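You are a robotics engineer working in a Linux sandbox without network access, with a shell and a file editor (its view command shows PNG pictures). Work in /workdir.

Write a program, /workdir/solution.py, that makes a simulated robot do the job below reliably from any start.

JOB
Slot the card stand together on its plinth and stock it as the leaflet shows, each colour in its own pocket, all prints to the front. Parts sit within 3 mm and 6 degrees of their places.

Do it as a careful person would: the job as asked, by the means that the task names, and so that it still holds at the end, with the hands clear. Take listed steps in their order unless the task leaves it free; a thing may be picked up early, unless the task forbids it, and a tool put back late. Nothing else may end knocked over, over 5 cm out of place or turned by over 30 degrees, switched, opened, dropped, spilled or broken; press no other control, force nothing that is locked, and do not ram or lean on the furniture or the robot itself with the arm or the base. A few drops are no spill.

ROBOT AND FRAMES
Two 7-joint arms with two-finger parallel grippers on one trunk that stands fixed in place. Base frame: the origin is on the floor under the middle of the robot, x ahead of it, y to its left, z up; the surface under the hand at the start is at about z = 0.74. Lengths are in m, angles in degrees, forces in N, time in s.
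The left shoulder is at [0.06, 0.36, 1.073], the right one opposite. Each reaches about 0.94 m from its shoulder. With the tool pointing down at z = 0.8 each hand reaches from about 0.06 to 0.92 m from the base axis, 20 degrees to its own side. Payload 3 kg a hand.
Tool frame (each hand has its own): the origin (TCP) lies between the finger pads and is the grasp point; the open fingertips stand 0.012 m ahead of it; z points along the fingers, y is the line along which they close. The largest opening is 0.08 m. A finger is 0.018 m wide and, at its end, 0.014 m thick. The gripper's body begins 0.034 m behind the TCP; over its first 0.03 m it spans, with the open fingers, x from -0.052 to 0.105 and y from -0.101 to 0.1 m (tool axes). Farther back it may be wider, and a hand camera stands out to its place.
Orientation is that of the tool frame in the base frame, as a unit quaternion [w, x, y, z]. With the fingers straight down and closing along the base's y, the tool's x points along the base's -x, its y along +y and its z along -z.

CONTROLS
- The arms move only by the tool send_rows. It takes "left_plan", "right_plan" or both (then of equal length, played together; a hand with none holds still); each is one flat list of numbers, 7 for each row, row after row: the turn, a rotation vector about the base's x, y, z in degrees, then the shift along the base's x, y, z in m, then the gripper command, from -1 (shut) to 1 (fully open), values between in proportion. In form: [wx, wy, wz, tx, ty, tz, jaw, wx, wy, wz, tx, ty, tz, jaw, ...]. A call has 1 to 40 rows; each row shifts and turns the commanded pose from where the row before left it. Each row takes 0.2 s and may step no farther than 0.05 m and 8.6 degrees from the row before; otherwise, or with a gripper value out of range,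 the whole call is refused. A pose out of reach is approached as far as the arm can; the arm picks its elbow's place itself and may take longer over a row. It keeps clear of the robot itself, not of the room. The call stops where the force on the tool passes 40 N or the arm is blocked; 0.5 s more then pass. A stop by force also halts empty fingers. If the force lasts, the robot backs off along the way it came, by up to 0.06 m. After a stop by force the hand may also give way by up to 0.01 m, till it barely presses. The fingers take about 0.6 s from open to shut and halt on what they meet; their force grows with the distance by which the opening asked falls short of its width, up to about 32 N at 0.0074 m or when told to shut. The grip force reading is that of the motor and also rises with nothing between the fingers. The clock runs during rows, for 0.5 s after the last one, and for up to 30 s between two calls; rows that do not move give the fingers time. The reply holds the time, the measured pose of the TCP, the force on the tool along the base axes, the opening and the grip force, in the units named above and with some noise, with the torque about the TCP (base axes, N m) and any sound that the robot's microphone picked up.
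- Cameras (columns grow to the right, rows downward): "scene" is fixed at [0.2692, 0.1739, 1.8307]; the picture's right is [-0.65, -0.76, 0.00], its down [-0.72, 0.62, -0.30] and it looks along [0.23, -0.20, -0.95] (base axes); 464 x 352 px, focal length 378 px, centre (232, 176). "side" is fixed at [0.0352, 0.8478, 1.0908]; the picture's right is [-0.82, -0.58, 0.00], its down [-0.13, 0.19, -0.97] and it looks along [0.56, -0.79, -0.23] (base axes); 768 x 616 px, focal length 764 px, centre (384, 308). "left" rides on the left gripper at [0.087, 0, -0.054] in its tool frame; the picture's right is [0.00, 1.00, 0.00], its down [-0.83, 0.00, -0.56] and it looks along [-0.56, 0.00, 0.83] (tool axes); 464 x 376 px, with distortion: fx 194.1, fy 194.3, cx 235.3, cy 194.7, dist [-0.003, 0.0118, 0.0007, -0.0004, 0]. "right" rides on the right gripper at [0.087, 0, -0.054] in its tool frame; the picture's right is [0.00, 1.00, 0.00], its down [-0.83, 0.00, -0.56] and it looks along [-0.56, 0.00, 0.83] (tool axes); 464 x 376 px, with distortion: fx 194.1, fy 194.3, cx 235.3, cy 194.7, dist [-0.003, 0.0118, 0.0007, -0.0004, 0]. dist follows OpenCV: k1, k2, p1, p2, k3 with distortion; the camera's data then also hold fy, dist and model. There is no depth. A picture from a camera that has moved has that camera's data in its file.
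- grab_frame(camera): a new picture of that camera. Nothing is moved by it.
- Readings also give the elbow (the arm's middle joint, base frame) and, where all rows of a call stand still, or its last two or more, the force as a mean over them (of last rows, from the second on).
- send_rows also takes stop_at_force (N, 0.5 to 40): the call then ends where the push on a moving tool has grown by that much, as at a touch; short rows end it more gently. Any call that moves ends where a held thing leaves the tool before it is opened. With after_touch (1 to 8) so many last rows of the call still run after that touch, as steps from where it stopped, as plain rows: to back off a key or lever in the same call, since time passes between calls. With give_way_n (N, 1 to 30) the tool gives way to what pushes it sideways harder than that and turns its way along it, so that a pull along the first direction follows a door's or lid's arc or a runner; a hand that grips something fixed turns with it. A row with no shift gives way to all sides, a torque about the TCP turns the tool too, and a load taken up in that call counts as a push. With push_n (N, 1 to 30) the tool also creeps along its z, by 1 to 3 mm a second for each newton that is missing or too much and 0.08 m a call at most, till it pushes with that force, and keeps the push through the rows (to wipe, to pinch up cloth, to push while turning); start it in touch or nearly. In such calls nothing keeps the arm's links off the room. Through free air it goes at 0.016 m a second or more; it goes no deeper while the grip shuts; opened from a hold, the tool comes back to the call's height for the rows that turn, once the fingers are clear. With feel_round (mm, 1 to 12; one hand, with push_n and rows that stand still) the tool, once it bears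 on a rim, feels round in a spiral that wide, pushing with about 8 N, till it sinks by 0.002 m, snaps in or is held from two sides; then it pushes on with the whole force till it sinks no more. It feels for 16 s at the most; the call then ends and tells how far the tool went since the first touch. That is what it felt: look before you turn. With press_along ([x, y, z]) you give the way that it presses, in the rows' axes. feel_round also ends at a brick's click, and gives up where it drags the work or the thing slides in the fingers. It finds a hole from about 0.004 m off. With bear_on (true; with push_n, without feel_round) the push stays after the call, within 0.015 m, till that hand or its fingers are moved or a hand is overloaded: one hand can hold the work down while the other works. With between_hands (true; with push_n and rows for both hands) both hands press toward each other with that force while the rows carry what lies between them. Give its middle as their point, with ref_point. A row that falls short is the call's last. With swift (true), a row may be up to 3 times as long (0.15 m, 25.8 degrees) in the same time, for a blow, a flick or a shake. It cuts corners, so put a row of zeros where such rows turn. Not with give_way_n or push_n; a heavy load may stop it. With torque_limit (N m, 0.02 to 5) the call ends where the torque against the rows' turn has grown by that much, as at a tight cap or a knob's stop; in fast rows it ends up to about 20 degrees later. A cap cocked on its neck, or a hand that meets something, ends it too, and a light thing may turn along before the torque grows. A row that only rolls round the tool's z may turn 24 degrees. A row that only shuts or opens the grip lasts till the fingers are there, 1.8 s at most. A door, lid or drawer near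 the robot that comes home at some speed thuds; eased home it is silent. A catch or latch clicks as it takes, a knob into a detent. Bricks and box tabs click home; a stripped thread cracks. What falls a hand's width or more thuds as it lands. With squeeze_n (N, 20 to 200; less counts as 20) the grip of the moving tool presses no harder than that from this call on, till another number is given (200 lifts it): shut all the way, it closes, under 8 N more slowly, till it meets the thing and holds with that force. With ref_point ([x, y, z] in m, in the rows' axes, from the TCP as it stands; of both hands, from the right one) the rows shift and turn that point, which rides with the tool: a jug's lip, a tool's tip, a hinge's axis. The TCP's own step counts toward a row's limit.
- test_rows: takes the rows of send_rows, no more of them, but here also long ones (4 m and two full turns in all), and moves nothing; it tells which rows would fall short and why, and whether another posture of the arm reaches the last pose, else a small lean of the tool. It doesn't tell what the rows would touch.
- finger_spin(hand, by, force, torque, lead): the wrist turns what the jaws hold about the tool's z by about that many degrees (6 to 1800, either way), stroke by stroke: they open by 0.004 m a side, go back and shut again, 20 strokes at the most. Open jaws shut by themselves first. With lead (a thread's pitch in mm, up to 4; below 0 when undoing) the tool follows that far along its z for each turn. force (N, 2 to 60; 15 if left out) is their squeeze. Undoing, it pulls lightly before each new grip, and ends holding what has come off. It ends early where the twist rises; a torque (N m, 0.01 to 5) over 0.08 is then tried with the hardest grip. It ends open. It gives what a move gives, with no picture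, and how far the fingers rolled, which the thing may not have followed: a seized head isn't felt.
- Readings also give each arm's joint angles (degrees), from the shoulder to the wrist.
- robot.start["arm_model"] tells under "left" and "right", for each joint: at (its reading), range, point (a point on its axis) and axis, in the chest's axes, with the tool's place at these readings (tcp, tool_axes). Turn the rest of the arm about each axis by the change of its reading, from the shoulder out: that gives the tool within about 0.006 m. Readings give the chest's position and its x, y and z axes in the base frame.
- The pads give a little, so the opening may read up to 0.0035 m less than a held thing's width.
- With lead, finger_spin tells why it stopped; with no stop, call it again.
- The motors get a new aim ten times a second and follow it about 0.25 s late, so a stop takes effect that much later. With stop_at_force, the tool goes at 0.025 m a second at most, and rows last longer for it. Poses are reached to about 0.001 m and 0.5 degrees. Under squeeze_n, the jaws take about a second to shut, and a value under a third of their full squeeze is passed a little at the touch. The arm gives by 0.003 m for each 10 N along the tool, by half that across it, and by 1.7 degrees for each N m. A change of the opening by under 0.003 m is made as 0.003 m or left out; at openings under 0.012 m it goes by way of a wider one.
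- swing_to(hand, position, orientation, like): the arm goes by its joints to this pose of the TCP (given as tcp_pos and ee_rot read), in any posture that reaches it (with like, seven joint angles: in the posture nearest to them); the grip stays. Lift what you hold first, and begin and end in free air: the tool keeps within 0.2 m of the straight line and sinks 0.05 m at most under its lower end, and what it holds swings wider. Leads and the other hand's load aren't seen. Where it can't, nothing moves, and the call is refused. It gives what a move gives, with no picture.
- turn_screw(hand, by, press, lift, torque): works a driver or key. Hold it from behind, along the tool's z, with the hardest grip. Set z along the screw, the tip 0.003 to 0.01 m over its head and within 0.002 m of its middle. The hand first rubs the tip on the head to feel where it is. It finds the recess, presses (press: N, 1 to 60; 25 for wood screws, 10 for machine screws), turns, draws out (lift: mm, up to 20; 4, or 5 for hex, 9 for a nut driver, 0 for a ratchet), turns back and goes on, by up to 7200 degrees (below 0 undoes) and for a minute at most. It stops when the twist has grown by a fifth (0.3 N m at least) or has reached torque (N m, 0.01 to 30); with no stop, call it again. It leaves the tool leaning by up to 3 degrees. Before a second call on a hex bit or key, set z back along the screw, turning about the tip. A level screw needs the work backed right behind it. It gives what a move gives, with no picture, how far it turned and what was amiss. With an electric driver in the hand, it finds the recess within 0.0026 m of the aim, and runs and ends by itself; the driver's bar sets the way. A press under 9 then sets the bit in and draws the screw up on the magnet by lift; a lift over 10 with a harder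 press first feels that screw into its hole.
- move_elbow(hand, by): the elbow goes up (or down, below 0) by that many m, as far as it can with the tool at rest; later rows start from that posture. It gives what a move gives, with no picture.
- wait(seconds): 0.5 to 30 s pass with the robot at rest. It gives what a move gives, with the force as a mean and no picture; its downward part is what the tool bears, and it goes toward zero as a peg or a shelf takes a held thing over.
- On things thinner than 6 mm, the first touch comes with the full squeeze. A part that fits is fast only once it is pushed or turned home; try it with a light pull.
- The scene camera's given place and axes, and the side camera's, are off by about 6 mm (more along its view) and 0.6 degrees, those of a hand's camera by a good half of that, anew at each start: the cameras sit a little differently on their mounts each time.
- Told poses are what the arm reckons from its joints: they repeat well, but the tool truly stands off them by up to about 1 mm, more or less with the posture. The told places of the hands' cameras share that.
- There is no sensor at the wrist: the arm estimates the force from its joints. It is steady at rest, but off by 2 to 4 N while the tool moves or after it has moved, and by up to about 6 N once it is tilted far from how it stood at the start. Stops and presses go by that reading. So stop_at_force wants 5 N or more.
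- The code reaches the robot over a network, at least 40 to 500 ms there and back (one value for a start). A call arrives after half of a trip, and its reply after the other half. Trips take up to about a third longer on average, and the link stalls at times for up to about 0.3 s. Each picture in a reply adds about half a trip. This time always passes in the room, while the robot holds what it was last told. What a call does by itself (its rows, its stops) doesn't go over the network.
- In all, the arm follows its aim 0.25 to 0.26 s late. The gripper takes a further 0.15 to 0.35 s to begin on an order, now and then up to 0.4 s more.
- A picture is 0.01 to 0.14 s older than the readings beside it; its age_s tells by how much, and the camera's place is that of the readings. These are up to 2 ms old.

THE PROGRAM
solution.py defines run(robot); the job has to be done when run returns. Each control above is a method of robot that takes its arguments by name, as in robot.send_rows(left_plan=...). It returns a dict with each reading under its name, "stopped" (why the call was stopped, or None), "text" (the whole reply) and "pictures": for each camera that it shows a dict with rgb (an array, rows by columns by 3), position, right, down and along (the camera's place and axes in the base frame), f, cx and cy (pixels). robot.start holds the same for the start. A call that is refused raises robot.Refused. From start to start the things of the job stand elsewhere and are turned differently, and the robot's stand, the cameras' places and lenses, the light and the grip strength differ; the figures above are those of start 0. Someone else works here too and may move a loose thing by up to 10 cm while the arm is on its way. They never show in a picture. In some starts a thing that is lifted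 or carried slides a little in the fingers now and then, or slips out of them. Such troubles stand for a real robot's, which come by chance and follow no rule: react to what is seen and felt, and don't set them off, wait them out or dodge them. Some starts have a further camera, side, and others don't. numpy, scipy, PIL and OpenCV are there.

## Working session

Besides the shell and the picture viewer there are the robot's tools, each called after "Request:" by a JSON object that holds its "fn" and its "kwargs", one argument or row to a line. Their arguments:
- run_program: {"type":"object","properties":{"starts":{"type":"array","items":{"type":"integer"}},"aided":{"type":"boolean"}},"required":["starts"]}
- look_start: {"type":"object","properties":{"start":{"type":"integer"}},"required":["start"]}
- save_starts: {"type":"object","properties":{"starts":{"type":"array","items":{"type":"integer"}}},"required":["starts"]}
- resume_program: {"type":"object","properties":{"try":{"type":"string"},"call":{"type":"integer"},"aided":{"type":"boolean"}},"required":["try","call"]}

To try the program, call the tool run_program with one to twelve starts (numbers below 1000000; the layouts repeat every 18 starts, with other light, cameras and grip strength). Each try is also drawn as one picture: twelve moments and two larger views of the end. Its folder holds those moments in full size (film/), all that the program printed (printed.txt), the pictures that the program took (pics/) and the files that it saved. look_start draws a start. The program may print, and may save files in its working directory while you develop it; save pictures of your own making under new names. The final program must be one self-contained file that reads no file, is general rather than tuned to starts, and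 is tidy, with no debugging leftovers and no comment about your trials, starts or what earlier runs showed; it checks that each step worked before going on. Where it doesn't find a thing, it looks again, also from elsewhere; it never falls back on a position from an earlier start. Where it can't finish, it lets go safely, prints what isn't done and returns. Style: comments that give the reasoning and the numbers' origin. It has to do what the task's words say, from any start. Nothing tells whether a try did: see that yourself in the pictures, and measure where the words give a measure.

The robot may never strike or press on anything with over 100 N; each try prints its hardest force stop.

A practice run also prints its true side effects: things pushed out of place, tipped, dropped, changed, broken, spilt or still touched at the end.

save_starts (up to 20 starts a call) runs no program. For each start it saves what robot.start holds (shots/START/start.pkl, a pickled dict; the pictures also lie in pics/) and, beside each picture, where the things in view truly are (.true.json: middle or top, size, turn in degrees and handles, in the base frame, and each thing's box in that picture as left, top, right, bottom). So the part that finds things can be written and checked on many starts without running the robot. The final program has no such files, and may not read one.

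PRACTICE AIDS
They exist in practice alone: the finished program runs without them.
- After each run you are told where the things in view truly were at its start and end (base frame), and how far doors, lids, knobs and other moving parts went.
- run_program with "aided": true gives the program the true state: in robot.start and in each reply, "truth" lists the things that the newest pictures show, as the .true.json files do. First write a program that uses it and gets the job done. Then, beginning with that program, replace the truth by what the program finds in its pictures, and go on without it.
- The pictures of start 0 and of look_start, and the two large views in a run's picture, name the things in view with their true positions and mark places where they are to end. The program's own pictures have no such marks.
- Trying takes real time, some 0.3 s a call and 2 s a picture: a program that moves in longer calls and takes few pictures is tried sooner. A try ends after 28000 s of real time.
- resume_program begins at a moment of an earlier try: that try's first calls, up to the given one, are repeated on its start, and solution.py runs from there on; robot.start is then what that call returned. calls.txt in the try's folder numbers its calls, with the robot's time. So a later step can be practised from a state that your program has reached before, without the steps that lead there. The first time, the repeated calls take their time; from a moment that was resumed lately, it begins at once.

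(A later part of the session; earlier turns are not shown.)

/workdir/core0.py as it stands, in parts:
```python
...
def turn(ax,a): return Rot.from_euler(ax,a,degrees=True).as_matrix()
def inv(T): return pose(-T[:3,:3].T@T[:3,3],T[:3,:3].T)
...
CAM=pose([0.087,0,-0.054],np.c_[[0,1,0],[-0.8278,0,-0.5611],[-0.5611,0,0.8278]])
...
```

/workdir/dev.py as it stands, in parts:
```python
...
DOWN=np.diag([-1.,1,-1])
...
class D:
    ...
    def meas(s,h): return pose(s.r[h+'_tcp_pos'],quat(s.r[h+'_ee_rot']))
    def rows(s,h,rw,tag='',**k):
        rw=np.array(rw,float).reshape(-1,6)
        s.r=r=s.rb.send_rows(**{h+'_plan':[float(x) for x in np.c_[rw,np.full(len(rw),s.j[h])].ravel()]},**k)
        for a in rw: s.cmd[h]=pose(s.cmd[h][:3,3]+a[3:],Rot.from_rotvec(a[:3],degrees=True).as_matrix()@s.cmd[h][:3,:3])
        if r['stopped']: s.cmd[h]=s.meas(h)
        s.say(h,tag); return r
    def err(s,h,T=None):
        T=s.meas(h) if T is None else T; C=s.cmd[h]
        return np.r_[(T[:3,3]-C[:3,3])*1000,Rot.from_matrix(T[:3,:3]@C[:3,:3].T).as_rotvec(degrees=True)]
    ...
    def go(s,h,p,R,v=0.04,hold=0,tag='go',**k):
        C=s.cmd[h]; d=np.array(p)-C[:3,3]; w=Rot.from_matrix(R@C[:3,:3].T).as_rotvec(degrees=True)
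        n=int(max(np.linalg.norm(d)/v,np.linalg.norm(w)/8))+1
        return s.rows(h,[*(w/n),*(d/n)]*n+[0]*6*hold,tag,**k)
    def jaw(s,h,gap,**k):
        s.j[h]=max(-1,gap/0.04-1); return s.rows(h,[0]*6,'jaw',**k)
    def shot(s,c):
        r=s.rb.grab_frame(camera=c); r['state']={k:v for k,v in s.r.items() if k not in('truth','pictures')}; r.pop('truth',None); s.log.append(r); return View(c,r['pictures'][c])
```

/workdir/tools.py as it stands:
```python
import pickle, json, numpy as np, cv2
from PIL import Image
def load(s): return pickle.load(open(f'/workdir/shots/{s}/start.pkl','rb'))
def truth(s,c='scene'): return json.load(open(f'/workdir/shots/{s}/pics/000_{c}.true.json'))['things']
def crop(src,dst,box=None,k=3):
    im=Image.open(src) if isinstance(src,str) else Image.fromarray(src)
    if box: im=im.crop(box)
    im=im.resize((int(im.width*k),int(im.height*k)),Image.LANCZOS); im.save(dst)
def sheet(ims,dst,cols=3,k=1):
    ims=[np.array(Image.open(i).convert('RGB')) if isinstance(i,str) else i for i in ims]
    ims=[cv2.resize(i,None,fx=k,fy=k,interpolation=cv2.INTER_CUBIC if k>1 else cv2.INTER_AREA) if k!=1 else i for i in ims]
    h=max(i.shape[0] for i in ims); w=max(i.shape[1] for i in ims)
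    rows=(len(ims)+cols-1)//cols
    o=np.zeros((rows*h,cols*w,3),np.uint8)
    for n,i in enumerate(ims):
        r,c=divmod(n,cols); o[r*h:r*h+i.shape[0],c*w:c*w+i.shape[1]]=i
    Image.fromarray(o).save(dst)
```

```bash
cd /workdir; sed -n 1,100p runs/005_start0/printed.txt | cut -c1-240 | sed 's/  */ /g'
```

```text
go 1.2 [0.5004, -0.4001, 1.0498] err [ 0.4 -0.1 -0.2 0.11 -0.11 0. ] F [0.5, 0.7, -1.7] 
go 3.8 [0.5006, 0.0004, 0.9511] err [0.6 0.4 1.1 0. 0. 0. ] F [0.7, 0.9, -0.4] 
go 4.9 [0.5, 0.0005, 0.8503] err [0. 0.5 0.3 0.11 0. 0. ] F [0.1, 0.9, -0.6] 
hold 6.5 [0.5001, 0.0009, 0.8507] err [0.1 0.9 0.7 0. 0. 0. ] F [0.2, 0.9, -0.6] 
hold 7.3 [0.5001, 0.0009, 0.8507] err [0.1 0.9 0.7 0. 0. 0. ] F [0.2, 0.9, -0.6] 
hold 8.0 [0.5001, 0.0009, 0.8507] err [0.1 0.9 0.7 0. 0. 0. ] F [0.2, 0.9, -0.6] 
hold 8.8 [0.5001, 0.0008, 0.8507] err [0.1 0.8 0.7 0. 0. 0. ] F [0.2, 0.9, -0.6] 
wait 12.4 [0.5001, 0.0008, 0.8507] err [0.1 0.8 0.7 0. 0. 0. ] F [0.2, 0.9, -0.6] 
time_s: 12.4
left_tcp_pos: [0.5001, 0.0008, 0.8507]
left_ee_rot: [0.0, 0.0, 1.0, 0.0]
left_ft_force: [0.2, 0.9, -0.6]
left_mean force: [0.19, 0.91, -0.63]
left_moment: [-0.11, -0.12, 0.04]
left_finger_gap: 0.0801
left_grip_force: 0.0
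left_joint angles: [26.9, 23.5, 12.1, 123.3, -8.6, 34.0, 45.2]
left_elbow: [0.2299, 0.2541, 1.331]
right_tcp_pos: [0.5, -0.4, 1.0499]
right_ee_rot: [0.0, 0.0, 1.0, 0.
y+.2 13.2 [0.5001, 0.0009, 0.8507] err [0.1 0.7 0.7 0. 0. 0. ] F [0.2, 0.9, -0.6] 
y+.2 14.0 [0.5001, 0.0009, 0.8507] err [0.1 0.5 0.7 0. 0. 0. ] F [0.2, 0.9, -0.6] 
y+.2 14.8 [0.5001, 0.0009, 0.8507] err [0.1 0.3 0.7 0. 0. 0. ] F [0.2, 0.9, -0.6] 
y+.2 15.5 [0.5001, 0.0009, 0.8507] err [0.1 0.1 0.7 0. 0. 0. ] F [0.2, 0.9, -0.6] 
y+.2 16.3 [0.5001, 0.0009, 0.8507] err [ 0.1 -0.1 0.7 0. 0. 0. ] F [0.2, 0.9, -0.6] 
y+.2 17.1 [0.5001, 0.0008, 0.8507] err [ 0.1 -0.4 0.7 0. 0. 0. ] F [0.2, 0.9, -0.6] 
y+.2 17.9 [0.5, 0.0008, 0.8507] err [ 0. -0.6 0.7 0. 0. 0. ] F [0.2, 0.9, -0.6] 
y+.2 18.7 [0.5002, 0.0021, 0.8506] err [0.2 0.5 0.6 0. 0. 0. ] F [0.1, 0.4, -0.4] 
y-.2 19.4 [0.5002, 0.0021, 0.8506] err [0.2 0.7 0.6 0. 0. 0. ] F [0.1, 0.4, -0.4] 
y-.2 20.2 [0.5002, 0.0021, 0.8506] err [0.2 0.9 0.6 0. 0. 0. ] F [0.1, 0.4, -0.3] 
y-.2 21.0 [0.5003, 0.0004, 0.8508] err [ 0.3 -0.6 0.8 0. 0. 0. ] F [0.1, 0.4, -0.6] 
y-.2 21.8 [0.5002, 0.0005, 0.8508] err [ 0.2 -0.3 0.8 0. 0. 0. ] F [0.1, 0.3, -0.6] 
y-.2 22.6 [0.5003, 0.0005, 0.8508] err [ 0.3 -0.1 0.8 0. 0. 0. ] F [0.1, 0.3, -0.6] 
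y-.2 23.4 [0.5002, 0.0005, 0.8508] err [0.2 0.1 0.8 0. 0. 0. ] F [0.1, 0.3, -0.5] 
y-.2 24.2 [0.5003, 0.0005, 0.8508] err [0.3 0.3 0.8 0. 0. 0. ] F [0.1, 0.4, -0.5] 
y-.2 24.9 [0.5003, 0.0005, 0.8508] err [0.3 0.5 0.8 0. 0. 0. ] F [0.1, 0.4, -0.5] 
x+.3 25.7 [0.5003, 0.0005, 0.8508] err [0. 0.5 0.8 0. 0. 0. ] F [0.1, 0.3, -0.5] 
x+.3 26.5 [0.501, -0.0001, 0.8505] err [ 0.4 -0.1 0.5 0. 0. 0. ] F [-0.1, 0.7, -0.6] 
x+.3 27.3 [0.5009, 0.0, 0.8505] err [ 0. -0. 0.5 0. 0. 0. ] F [-0.1, 0.7, -0.6] 
x+.3 28.1 [0.5009, 0.0, 0.8505] err [-0.3 -0. 0.5 0. 0. 0. ] F [0.0, 0.6, -0.5] 
x+.3 28.9 [0.5009, 0.0, 0.8505] err [-0.6 -0. 0.5 0. 0. 0. ] F [0.0, 0.6, -0.6] 
rz+.1 29.6 [0.5009, 0.0, 0.8505] err [-0.6 -0. 0.5 0. 0. -0.1] F [0.0, 0.6, -0.5] 
rz+.1 30.4 [0.5009, 0.0, 0.8505] err [-0.6 -0. 0.5 0. 0. -0.2] F [0.0, 0.6, -0.6] 
rz+.1 31.2 [0.5009, 0.0, 0.8505] err [-0.6 -0. 0.5 0. 0. -0.3] F [0.0, 0.6, -0.6] 
rz+.1 32.0 [0.5016, 0.0008, 0.8505] err [0.1 0.8 0.5 0. 0. 0.06] F [-0.6, 0.6, -0.6] 
rz+.1 32.8 [0.5016, 0.0007, 0.8505] err [ 0.1 0.7 0.5 0. 0. -0.04] F [-0.6, 0.6, -0.6] 
z-3 34.0 [0.5015, 0.0006, 0.8473] err [ 0. 0.6 0.3 0. 0. -0.04] F [-0.1, 0.3, -0.3] 
z-3 35.1 [0.5014, 0.0003, 0.8444] err [-0.1 0.3 0.4 0. 0. -0.04] F [0.3, 0.4, -0.1] 
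z-3 36.3 [0.5014, 0.0004, 0.8417] err [-0.1 0.4 0.7 0. 0. -0.04] F [0.8, 0.8, 0.0] 
z-3 37.5 [0.5014, 0.0003, 0.8388] err [-0.1 0.3 0.8 0. 0. -0.04] F [0.8, 0.2, 0.3] 
z-3 38.7 [0.5018, 0.0005, 0.8354] err [ 0.3 0.5 0.4 0. 0. -0.04] F [1.0, 0.1, 0.0] 
z-3 40.0 [0.5016, 0.0003, 0.832] err [ 0.1 0.3 0. 0. 0. -0.04] F [0.6, 0.3, 0.5] 
z+10 41.4 [0.5016, 0.0005, 0.8424] err [ 0.1 0.5 0.4 0. 0. -0.04] F [0.4, 0.8, -0.3] 
z+10 42.8 [0.5016, 0.0004, 0.8524] err [ 0.1 0.4 0.4 0. 0. -0.04] F [0.7, 0.9, -1.1] 
z+10 44.2 [0.5015, 0.0004, 0.8624] err [ 0. 0.4 0.4 0. 0. -0.04] F [0.7, 2.0, -0.2] 
jaw 45.8 [0.5015, 0.0003, 0.8624] err [ 0. 0.3 0.4 0. 0. -0.04] F [0.7, 2.0, -0.2] 
go 47.0 [0.5004, -0.0303, 0.7804] err [ 0.4 -0.3 0.4 0. 0. -0. ] F [-0.2, 1.2, -0.4] 
touch plinth 49.4 [0.4999, -0.03, 0.7683] err [0. 0. 0. 0. 0. 0.] F [0.0, 0.2, -0.8] stopped in row 9 (left hand): the force on the tool changed by as much as was asked; the commanded pose now lies on the row's line, as far along as the too
rest 50.6 [0.4999, -0.03, 0.7683] err [0. 0. 0. 0. 0. 0.] F [0.0, 0.2, -0.8] 
z-.5 51.9 [0.5, -0.0302, 0.7682] err [ 0.1 -0.2 0.4 0. 0. 0. ] F [-0.1, 0.2, 1.9] 
z-.5 53.1 [0.5, -0.0302, 0.7682] err [ 0.1 -0.2 0.9 0. 0. 0. ] F [0.5, -0.3, 1.6] 
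z-.5 54.3 [0.5, -0.0301, 0.7682] err [ 0.1 -0.1 1.4 0. 0. 0. ] F [0.4, -0.3, 1.7] 
z-.5 55.5 [0.5, -0.0302, 0.7682] err [ 0.1 -0.2 1.9 0. 0. 0. ] F [-0.9, 1.0, 4.3] 
go 56.3 [0.4995, -0.0297, 0.7992] err [-0.5 0.3 -0.8 0. 0. 0. ] F [1.0, 0.7, -2.0] 
go 57.5 [0.4006, -0.0392, 0.7998] err [ 0.6 0.8 -0.2 0. -0.11 0.11] F [0.7, 0.7, -0.7] 
go 58.5 [0.4001, -0.0398, 0.7596] err [ 0.1 0.2 -0.4 0. 0. 0. ] F [0.1, 0.4, 0.6] 
push plinth 61.6 [0.425, -0.0395, 0.7603] err [0. 0.5 0.3 0. 0. 0. ] F [0.5, 0.4, -1.1] 
rest 62.8 [0.4248, -0.0396, 0.7601] err [-0.2 0.4 0.1 0. 0. 0. ] F [0.6, 0.4, -1.1] 
go 63.6 [0.3897, -0.0387, 0.7602] err [-0.3 1.3 0.2 0. -0.11 0. ] F [1.2, 0.7, -1.1] 
go 65.2 [0.3898, -0.0394, 0.9496] err [-0.2 0.6 -0.4 0. 0. 0. ] F [0.5, 0.3, -1.1] 
go 67.2 [0.5503, 0.1411, 0.9505] err [ 0.3 1.1 0.5 -0.11 0.11 0. ] F [1.2, -0.8, -0.2] 
go 68.8 [0.5502, 0.1397, 0.78] err [ 0.2 -0.3 0. 0. 0. 0. ] F [1.3, 0.5, -0.8] 
touch mat 72.7 [0.551, 0.1403, 0.7524] err [0. 0. 0. 0. 0. 0.] F [0.1, 0.2, -0.2] stopped in row 17 (left hand): the force on the tool changed by as much as was asked; the commanded pose now lies on the row's line, as far along as the tool 
go 74.2 [0.5986, 0.1396, 0.8595] err [-1.4 -0.4 -0.5 -0.19 -0.02 -0.17] F [0.3, 2.5, -1.3] 
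go 77.4 [0.5992, 0.139, 0.8003] err [-0.8 -1. 0.3 -0.11 -0.02 -0.03] F [1.2, 1.0, -0.3] 
tilt 30 81.5 [0.5989, 0.1396, 0.7552] err [0. 0. 0. 0. 0. 0.] F [0.8, 1.3, -0.2] stopped in row 18 (left hand): the force on the tool changed by as much as was asked; the commanded pose now lies on the row's line, as far along as the tool g
[-0.23, 0.1, -0.01] [52.9, 44.6, -30.2, 130.4, -14.1, -16.9, 49.5] cam z [0.5 0.14 0.76]
go 82.7 [0.5997, 0.1407, 0.8599] err [-0.3 0.7 -0.1 -0.08 0.09 -0.14] F [0.5, 0.8, 1.0] 
go 83.8 [0.6002, 0.1394, 0.8597] err [ 0.2 -0.6 -0.3 -0.11 -0.03 -0.04] F [0.6, 1.9, -1.0] 
go 87.0 [0.6004, 0.1398, 0.8001] err [ 0.4 -0.2 0.1 -0.04 -0.03 0.11] F [0.4, 2.7, -0.7] 
tilt 45 89.9 [0.6002, 0.1395, 0.7725] err [0. 0. 0. 0. 0. 0.] F [0.8, 1.6, -1.9] stopped in row 12 (left hand): the force on the tool changed by as much as was asked; the commanded pose now lies on the row's line, as far along as the tool g
[-0.16, -0.09, -0.03] [70.7, 56.4, -43.9, 133.6, -2.2, -32.2, 55.0] cam z [0.5 0.14 0.75]
go 91.1 [0.5999, 0.1406, 0.8605] err [-0.1 0.6 0.5 0. 0.08 0. ] F [0.0, 1.5, -2.0] 
go 92.1 [0.5999, 0.1401, 0.8605] err [-0.1 0.1 0.5 0.1 3.3 0.05] F [1.3, 3.0, -1.1] 
go 93.1 [0.6, 0.1405, 0.8565] err [ 0. 0.5 56.5 0.1 3.3 0.05] F [1.3, 2.2, -1.7] 
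tilt 55 94.2 [0.5999, 0.1403, 0.8504] err [ -0.1 0.3 110.4 0.25 3.3 0.52] F [0.7, 3.5, -1.4] 
[-0.21, 0.06, -0.24] [80.5, 51.0, -52.9, 140.0, 2.6, -32.7, 51.6] cam z [0.5 0.14 0.82]
go 95.6 [0.599, 0.1398, 0.9701] err [ -1. -0.2 110.1 0.15 3.56 0.46] F [0.1, 1.6, -1.9] 
go 96.6 [0.5998, 0.1407, 0.9708] err [ -0.2 0.7 110.8 0.33 3.41 0.76] F [-0.5, 2.2, -1.9] 
go 98.2 [0.5981, 0.141, 0.9519] err [ -1.9 1. 151.9 0.3 3.41 0.6 ] F [-0.1, 2.9, -0.8] 
tilt 65 99.6 [0.597, 0.1421, 0.9445] err [ -3. 2.1 204.5 0.69 3.82 1.26] F [0.1, 3.1, -0.4] 
[-0.12, 0.02, -0.18] [97.8, 55.9, -73.8, 145.6, -6.8, -32.8, 65.8] cam z [0.51 0.14 0.89]
go 101.0 [0.5968, 0.1426, 1.0642] err [ -3.2 2.6 204.2 0.69 4.07 1.26] F [-0.2, 1.8, -2.0] 
go 103.8 [0.5967, 0.1417, 1.0643] err [ -3.3 1.7 204.3 1.27 3.65 -0.69] F [-1.4, -0.3, -0.9] 
go 106.8 [0.5966, 0.1419, 1.0044] err [ -3.4 1.9 204.4 1.27 3.65 -0.69] F [-0.2, -0.7, 0.0] 
tilt -20 111.3 [0.597, 0.1422, 0.9434] err [ -3. 2.2 203.4 1.27 3.65 -0.69] F [0.4, -0.7, 1.0] 
[0.02, -0.01, -0.09] [152.5, -43.1, -121.0, 97.2, -25.5, 82.6, 38.9] cam z [0.54 0.14 1.03]
go 112.7 [0.5968, 0.1423, 1.065] err [ -3.2 2.3 205. 1.18 3.54 -0.56] F [1.4, -1.7, -1.3] 
go 113.7 [0.5965, 0.1419, 1.0644] err [ -3.5 1.9 204.4 1.46 3.35 -0.75] F [-1.2, -1.7, -0.6] 
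go 116.7 [0.5963, 0.1415, 1.0044] err [ -3.7 1.5 204.4 1.57 3.5 -0.78] F [0.2, -1.2, -0.3] 
```

```bash
cd /workdir
cat > solution.py <<'E'
import sys; sys.path.insert(0,'/workdir')
from dev import *
import pickle
def run(robot):
    d=D(robot); h='left'
    d.go('right',[0.5,-0.4,1.05],DOWN)
    rng=np.random.default_rng(0)
    for R,p in [(DOWN,np.array([0.52,0.03,0.85])),(turn('z',-90)@DOWN,np.array([0.5,-0.04,0.85]))]:
        d.go(h,p+[0,0,.05],R); d.go(h,p,R)
        for name,back,n in [('diag4/2',[.002,.003,.003],2),('diag4/6',[.002,.003,.003],6),('diag15/3',[.006,.008,.008],3),('diag2/3',[.001,.0015,.001],3)]:
            E=[]
            for i in range(5):
                q=p+rng.uniform(-.0005,.0005,3); b=np.array(back)
                a=q+b-d.cmd[h][:3,3]
                so=sys.stdout; sys.stdout=open('/dev/null','w')
                d.rows(h,[0,0,0.4,*a]+[0]*6+[0,0,-0.4/n,*(-b/n)]*n+[0]*6)
                v=d.shot(h); T=v.told@inv(CAM)
                sys.stdout=so
                E.append(np.r_[d.err(h)[:3],d.err(h,T)[3:]])
            print(name,np.mean(E,0),np.std(E,0))
    d.go(h,[0.55,0.14,0.9],DOWN); d.jaw(h,0)
    for t in (45,55,65,75):
        R=turn('y',t)@DOWN
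        p=np.array([0.45,0.14,0])
        d.go(h,p+[0,0,0.88],R); 
        if abs(d.err(h)).max()>3: print(d.r['text'][:600]); break
        d.go(h,p+[0,0,0.81],R,v=.005,stop_at_force=8)
        d.go(h,p+[0,0,0.74],R,v=0.003,stop_at_force=6,tag=f'tilt {t}'); print(d.r[h+'_moment'],d.r[h+'_joint angles'])
        if t==55: d.shot('side')
        d.go(h,p+[0,0,0.88],R)
    d.cmd[h]=d.meas(h)
    d.go(h,[0.5,0.14,1.0],DOWN); print(d.r[h+'_joint angles'])
    r=robot.swing_to(hand=h,position=[0.5,0.3,1.0],orientation=[0,0,1,0],like=[7,-10,0,140,0,50,7]); print(r['text'])
    d.r=r; d.cmd[h]=d.meas(h); d.go(h,[0.5,0.3,0.99],DOWN)
    print(robot.test_rows(left_plan=[0,0,0,0.05,0,0,1])['text'])
    d.go(h,[1.1,0.3,0.99],DOWN); print({k:v for k,v in d.r.items() if k not in('text',) and not k.startswith('right')})
E
```

```text
(no output)
```

Request:
{"fn": "run_program", "kwargs": {
  "starts": [0]
}}

```text
start 0: the program ran to its end; ended at 141 s after 109 calls; force stops 0; side effects: none; picture: runs/006_start0/film.png
truly, at the start (base frame, m): card stand plinth middle [0.516, -0.044, 0.748], turned -94.0 degrees; price sign middle [0.38, 0.315, 0.77], turned -72.0 degrees; low cross board middle [0.423, 0.329, 0.777], turned -72.0 degrees; cross board middle [0.466, 0.342, 0.792], turned -72.0 degrees; cross board middle [0.509, 0.356, 0.792], turned -72.0 degrees; tall cross board middle [0.552, 0.37, 0.797], turned -72.0 degrees; stepped cheek middle [0.595, 0.384, 0.802], turned -72.0 degrees; stepped cheek middle [0.637, 0.398, 0.802], turned -72.0 degrees; pocket shelf middle [0.3, -0.325, 0.773], turned -87.0 degrees; pocket shelf middle [0.404, -0.31, 0.778], turned -90.0 degrees; pocket shelf middle [0.463, -0.31, 0.778], turned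 -90.0 degrees; note card pack middle [0.578, -0.366, 0.798], turned -90.0 degrees; note card pack middle [0.632, -0.24, 0.798], turned 72.0 degrees; note card pack middle [0.522, -0.366, 0.798], turned -90.0 degrees; note card pack middle [0.7, -0.311, 0.79], turned -121.0 degrees; note card pack middle [0.578, -0.254, 0.798], turned -90.0 degrees
truly, at the end (base frame, m): card stand plinth middle [0.516, -0.044, 0.748], turned -94.0 degrees; price sign middle [0.38, 0.315, 0.77], turned -72.0 degrees; low cross board middle [0.423, 0.329, 0.777], turned -72.0 degrees; cross board middle [0.466, 0.342, 0.792], turned -72.0 degrees; cross board middle [0.509, 0.356, 0.792], turned -72.0 degrees; tall cross board middle [0.552, 0.37, 0.797], turned -72.0 degrees; stepped cheek middle [0.595, 0.384, 0.802], turned -72.0 degrees; stepped cheek middle [0.637, 0.398, 0.802], turned -72.0 degrees; pocket shelf middle [0.3, -0.325, 0.773], turned -87.0 degrees; pocket shelf middle [0.404, -0.31, 0.778], turned -90.0 degrees; pocket shelf middle [0.463, -0.31, 0.778], turned -90.0 degrees; note card pack middle [0.578, -0.366, 0.798], turned -90.0 degrees; note card pack middle [0.632, -0.24, 0.798], turned 72.0 degrees; note card pack middle [0.522, -0.366, 0.798], turned -90.0 degrees; note card pack middle [0.7, -0.311, 0.79], turned -121.0 degrees; note card pack middle [0.578, -0.254, 0.798], turned -90.0 degrees
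24, -0.11, -0.5] [10.3, 51.5, 11.5, 96.1, 11.7, 94.7, 16.9]
go 124.2 [0.4498, 0.1402, 0.8804] err [-0.2   0.2   0.4   0.06  0.19  0.1 ] F [-0.7, -2.6, -0.4] 
go 125.2 [0.45, 0.14, 0.8802] err [-0.    0.    0.2  -0.09  0.05  0.07] F [-1.9, -3.4, -0.5] 
go 128.6 [0.4495, 0.1397, 0.8098] err [-0.5  -0.3  -0.2  -0.09  0.05  0.07] F [-1.5, -3.7, -0.2] 
tilt 75 131.7 [0.4495, 0.1402, 0.7787] err [0. 0. 0. 0. 0. 0.] F [-2.1, -2.8, 0.0] stopped in row 13 (left hand): the force on the tool changed by as much as was asked; the commanded pose now lies on the row's line, as far along as the tool got
[0.19, 0.11, -0.32] [9.6, 57.4, 11.8, 87.9, 13.3, 106.8, 17.9]
go 132.9 [0.4502, 0.1399, 0.8799] err [ 0.2  -0.1  -0.1  -0.09 -0.11  0.07] F [-0.9, -3.1, -0.3] 
go 135.5 [0.4999, 0.1395, 1.0008] err [-0.1  -0.5   0.8  -0.11  0.34 -0.  ] F [1.3, 0.4, -1.3] 
[12.5, -4.4, 14.0, 134.6, 1.6, 49.8, 25.4]
time_s: 136.7
left_tcp_pos: [0.4995, 0.3005, 1.0002]
left_ee_rot: [0.0, 0.001, 1.0, 0.001]
left_ft_force: [0.7, -0.1, 0.2]
left_moment: [-0.05, 0.06, -0.03]
left_finger_gap: 0.0
left_grip_force: 24.7
left_joint angles: [4.4, -12.4, 3.4, 143.7, 0.8, 48.6, 7.0]
left_elbow: [0.072, 0.3541, 1.399]
right_tcp_pos: [0.5001, -0.3994, 1.0497]
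right_ee_rot: [-0.001, 0.0, 1.0, 0.0]
right_ft_force: [-0.2, -1.1, -1.0]
right_moment: [0.05, -0.09, -0.07]
right_finger_gap: 0.0801
right_grip_force: 0.1
right_joint angles: [-0.9, -16.8, -4.1, 140.1, -1.4, 56.7, -4.0]
right_elbow: [0.0481, -0.3661, 1.3989]
chest position: [-0.0001, 0.0001, 1.0731]
chest axes: [[1.0, 0.0001, 0.0001], [-0.0001, 1.0, 0.0], [-0.0001, 0.0, 1.0]]
go 137.4 [0.5003, 0.3002, 0.9903] err [ 0.3   0.2   0.3  -0.    0.   -0.11] F [0.7, 0.1, -0.8] 
every row is in reach
go 140.6 [0.8544, 0.2995, 0.9896] err [-245.6    -0.5    -0.4     0.11    0.     -0.11] F [0.7, -0.6, 0.2] 
{'stopped': None, 'time_s': 140.6, 'left_tcp_pos': [0.8544, 0.2995, 0.9896], 'left_ee_rot': [0.0, 0.001, 1.0, 0.001], 'left_ft_force': [0.7, -0.6, 0.2], 'left_moment': [0.02, 0.07, -0.04], 'left_finger_gap': 0.0, 'left_grip_force': 25.3, 'left_joint angles': [4.5, 64.2, -0.4, 29.1, 0.3, 86.7, 4.2], 'left_elbow': [0.3789, 0.3358, 1.1362], 'left hand out of reach, approached as far as the arm can': 'row 10 (row 10: the arm is stretched; short by 0.021 m and 0.0 degrees)', "left joints allow a turn about the tool's z of": [220.0, -110.0], 'chest position': [-0.0, 0.0, 1.0731], 'chest axes': [[1.0, 0.0, 0.0], [0.0, 1.0, 0.0], [0.0, 0.0, 1.0]], 'pictures': {}}
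```

```bash
cd /workdir; head -36 runs/006_start0/printed.txt | cut -c1-150 | sed 's/  */ /g'
```

```text
go 1.2 [0.5004, -0.4002, 1.0498] err [ 0.4 -0.2 -0.2 0.11 -0.11 0. ] F [0.3, 0.9, -1.7] 
go 3.0 [0.5194, 0.0298, 0.9] err [-0.6 -0.2 0. 0.11 0. 0. ] F [0.7, 1.6, 0.3] 
go 4.0 [0.5196, 0.0303, 0.8499] err [-0.4 0.3 -0.1 0. 0. 0. ] F [0.6, 0.7, 0.2] 
diag4/2 [-0.53 0.01 0.13 -0.03 -0.05 0.05] [0.02 0.17 0.45 0.04 0.03 0.02]
diag4/6 [ 0.34 0.19 -0.27 -0.05 -0.09 0.03] [0.38 0.22 0.18 0.02 0.02 0.02]
diag15/3 [ 0.45 -0.42 -0.56 -0.03 -0.04 0.04] [0.25 0.38 0.42 0.01 0.03 0.03]
diag2/3 [ 0.97 -0.52 -0.19 -0.05 -0.03 0.07] [0.18 0.26 0.26 0. 0.01 0.02]
go 47.0 [0.5014, -0.0401, 0.9] err [ 1.4 -0.1 0. 0.08 -0.24 -0.16] F [0.1, 1.4, -1.1] 
go 48.0 [0.5014, -0.0406, 0.8499] err [ 1.4 -0.6 -0.1 0.08 -0.24 -0. ] F [-0.2, -0.3, -0.4] 
diag4/2 [ 1.09 -0.36 0.19 -0.03 -0.26 0.09] [0.3 0.23 0.31 0. 0.02 0.02]
diag4/6 [ 1.68 0.03 -0.04 -0.02 -0.23 0.07] [0.37 0.31 0.28 0.02 0.01 0.01]
diag15/3 [ 2.01 -0.67 -0.09 0.02 -0.21 0.06] [0.17 0.19 0.25 0.01 0.03 0.01]
diag2/3 [ 2.07 -0.75 -0.11 0.04 -0.15 0.08] [0.29 0.34 0.44 0.01 0.01 0.01]
go 91.0 [0.5524, 0.1403, 0.9006] err [ 2.4 0.3 0.6 -0.34 -0. -0. ] F [-0.1, -0.5, -1.2] 
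jaw 92.6 [0.5524, 0.1401, 0.9005] err [ 2.4 0.1 0.5 -0.23 -0. -0.23] F [-0.1, -0.4, -1.2] 
go 94.4 [0.4521, 0.139, 0.8801] err [ 2.1 -1. 0.1 0. 0.03 -0. ] F [-0.7, -2.8, -1.3] 
go 97.8 [0.4518, 0.1388, 0.8105] err [ 1.8 -1.2 0.5 -0. 0.03 0. ] F [-0.6, -1.9, 0.1] 
tilt 45 102.7 [0.4531, 0.1398, 0.7551] err [0. 0. 0. 0. 0. 0.] F [0.0, -1.6, 0.1] stopped in row 21 (left hand): the force on the tool changed by as m
[0.14, 0.0, -0.29] [11.8, 40.6, 11.4, 112.4, 9.5, 70.0, 16.6]
go 104.0 [0.4492, 0.1402, 0.88] err [-0.8 0.2 -0. 0. -0.08 0. ] F [-0.5, -2.2, 0.0] 
go 105.0 [0.4491, 0.1403, 0.88] err [-0.9 0.3 -0. 0.05 -0.08 -0.15] F [-1.6, -2.9, 0.1] 
go 108.6 [0.4491, 0.14, 0.8093] err [-0.9 0. -0.7 -0.05 0.03 -0.1 ] F [-0.3, -1.6, -1.0] 
tilt 55 113.2 [0.4492, 0.1398, 0.7568] err [0. 0. 0. 0. 0. 0.] F [0.4, -4.1, -0.4] stopped in row 20 (left hand): the force on the tool changed by as 
[0.27, 0.18, -0.42] [11.1, 46.1, 11.4, 104.6, 10.6, 81.9, 16.3]
go 114.7 [0.4504, 0.1404, 0.8803] err [ 0.4 0.4 0.3 -0. -0.23 -0. ] F [-0.9, -2.7, -0.2] 
go 115.7 [0.4503, 0.1405, 0.8802] err [0.3 0.5 0.2 0.16 0.09 0.04] F [-1.4, -3.1, 0.7] 
go 119.1 [0.4502, 0.1407, 0.8101] err [ 0.2 0.7 0.1 0.1 0.09 -0.06] F [-1.2, -3.3, 0.1] 
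tilt 65 123.1 [0.4504, 0.1404, 0.7681] err [0. 0. 0. 0. 0. 0.] F [-1.4, -4.0, 1.1] stopped in row 17 (left hand): the force on the tool changed by as 
[0.24, -0.11, -0.5] [10.3, 51.5, 11.5, 96.1, 11.7, 94.7, 16.9]
go 124.2 [0.4498, 0.1402, 0.8804] err [-0.2 0.2 0.4 0.06 0.19 0.1 ] F [-0.7, -2.6, -0.4] 
go 125.2 [0.45, 0.14, 0.8802] err [-0. 0. 0.2 -0.09 0.05 0.07] F [-1.9, -3.4, -0.5] 
go 128.6 [0.4495, 0.1397, 0.8098] err [-0.5 -0.3 -0.2 -0.09 0.05 0.07] F [-1.5, -3.7, -0.2] 
tilt 75 131.7 [0.4495, 0.1402, 0.7787] err [0. 0. 0. 0. 0. 0.] F [-2.1, -2.8, 0.0] stopped in row 13 (left hand): the force on the tool changed by as 
[0.19, 0.11, -0.32] [9.6, 57.4, 11.8, 87.9, 13.3, 106.8, 17.9]
go 132.9 [0.4502, 0.1399, 0.8799] err [ 0.2 -0.1 -0.1 -0.09 -0.11 0.07] F [-0.9, -3.1, -0.3] 
go 135.5 [0.4999, 0.1395, 1.0008] err [-0.1 -0.5 0.8 -0.11 0.34 -0. ] F [1.3, 0.4, -1.3] 
```

```bash
cd /workdir
ls runs/006_start0/pics | grep side; python3 -c "
from tools import *
import glob
f=sorted(glob.glob('runs/006_start0/pics/*side.png'))[-1]
a=np.array(Image.open(f))[200:500,250:620]; b=np.array(Image.open('shots/0/pics/000_side.png'))[0:300,240:610]
sheet([a,b],'v/a.png',2,2)"
```

```text
000_side.json
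000_side.png
113_side.json
113_side.png
```

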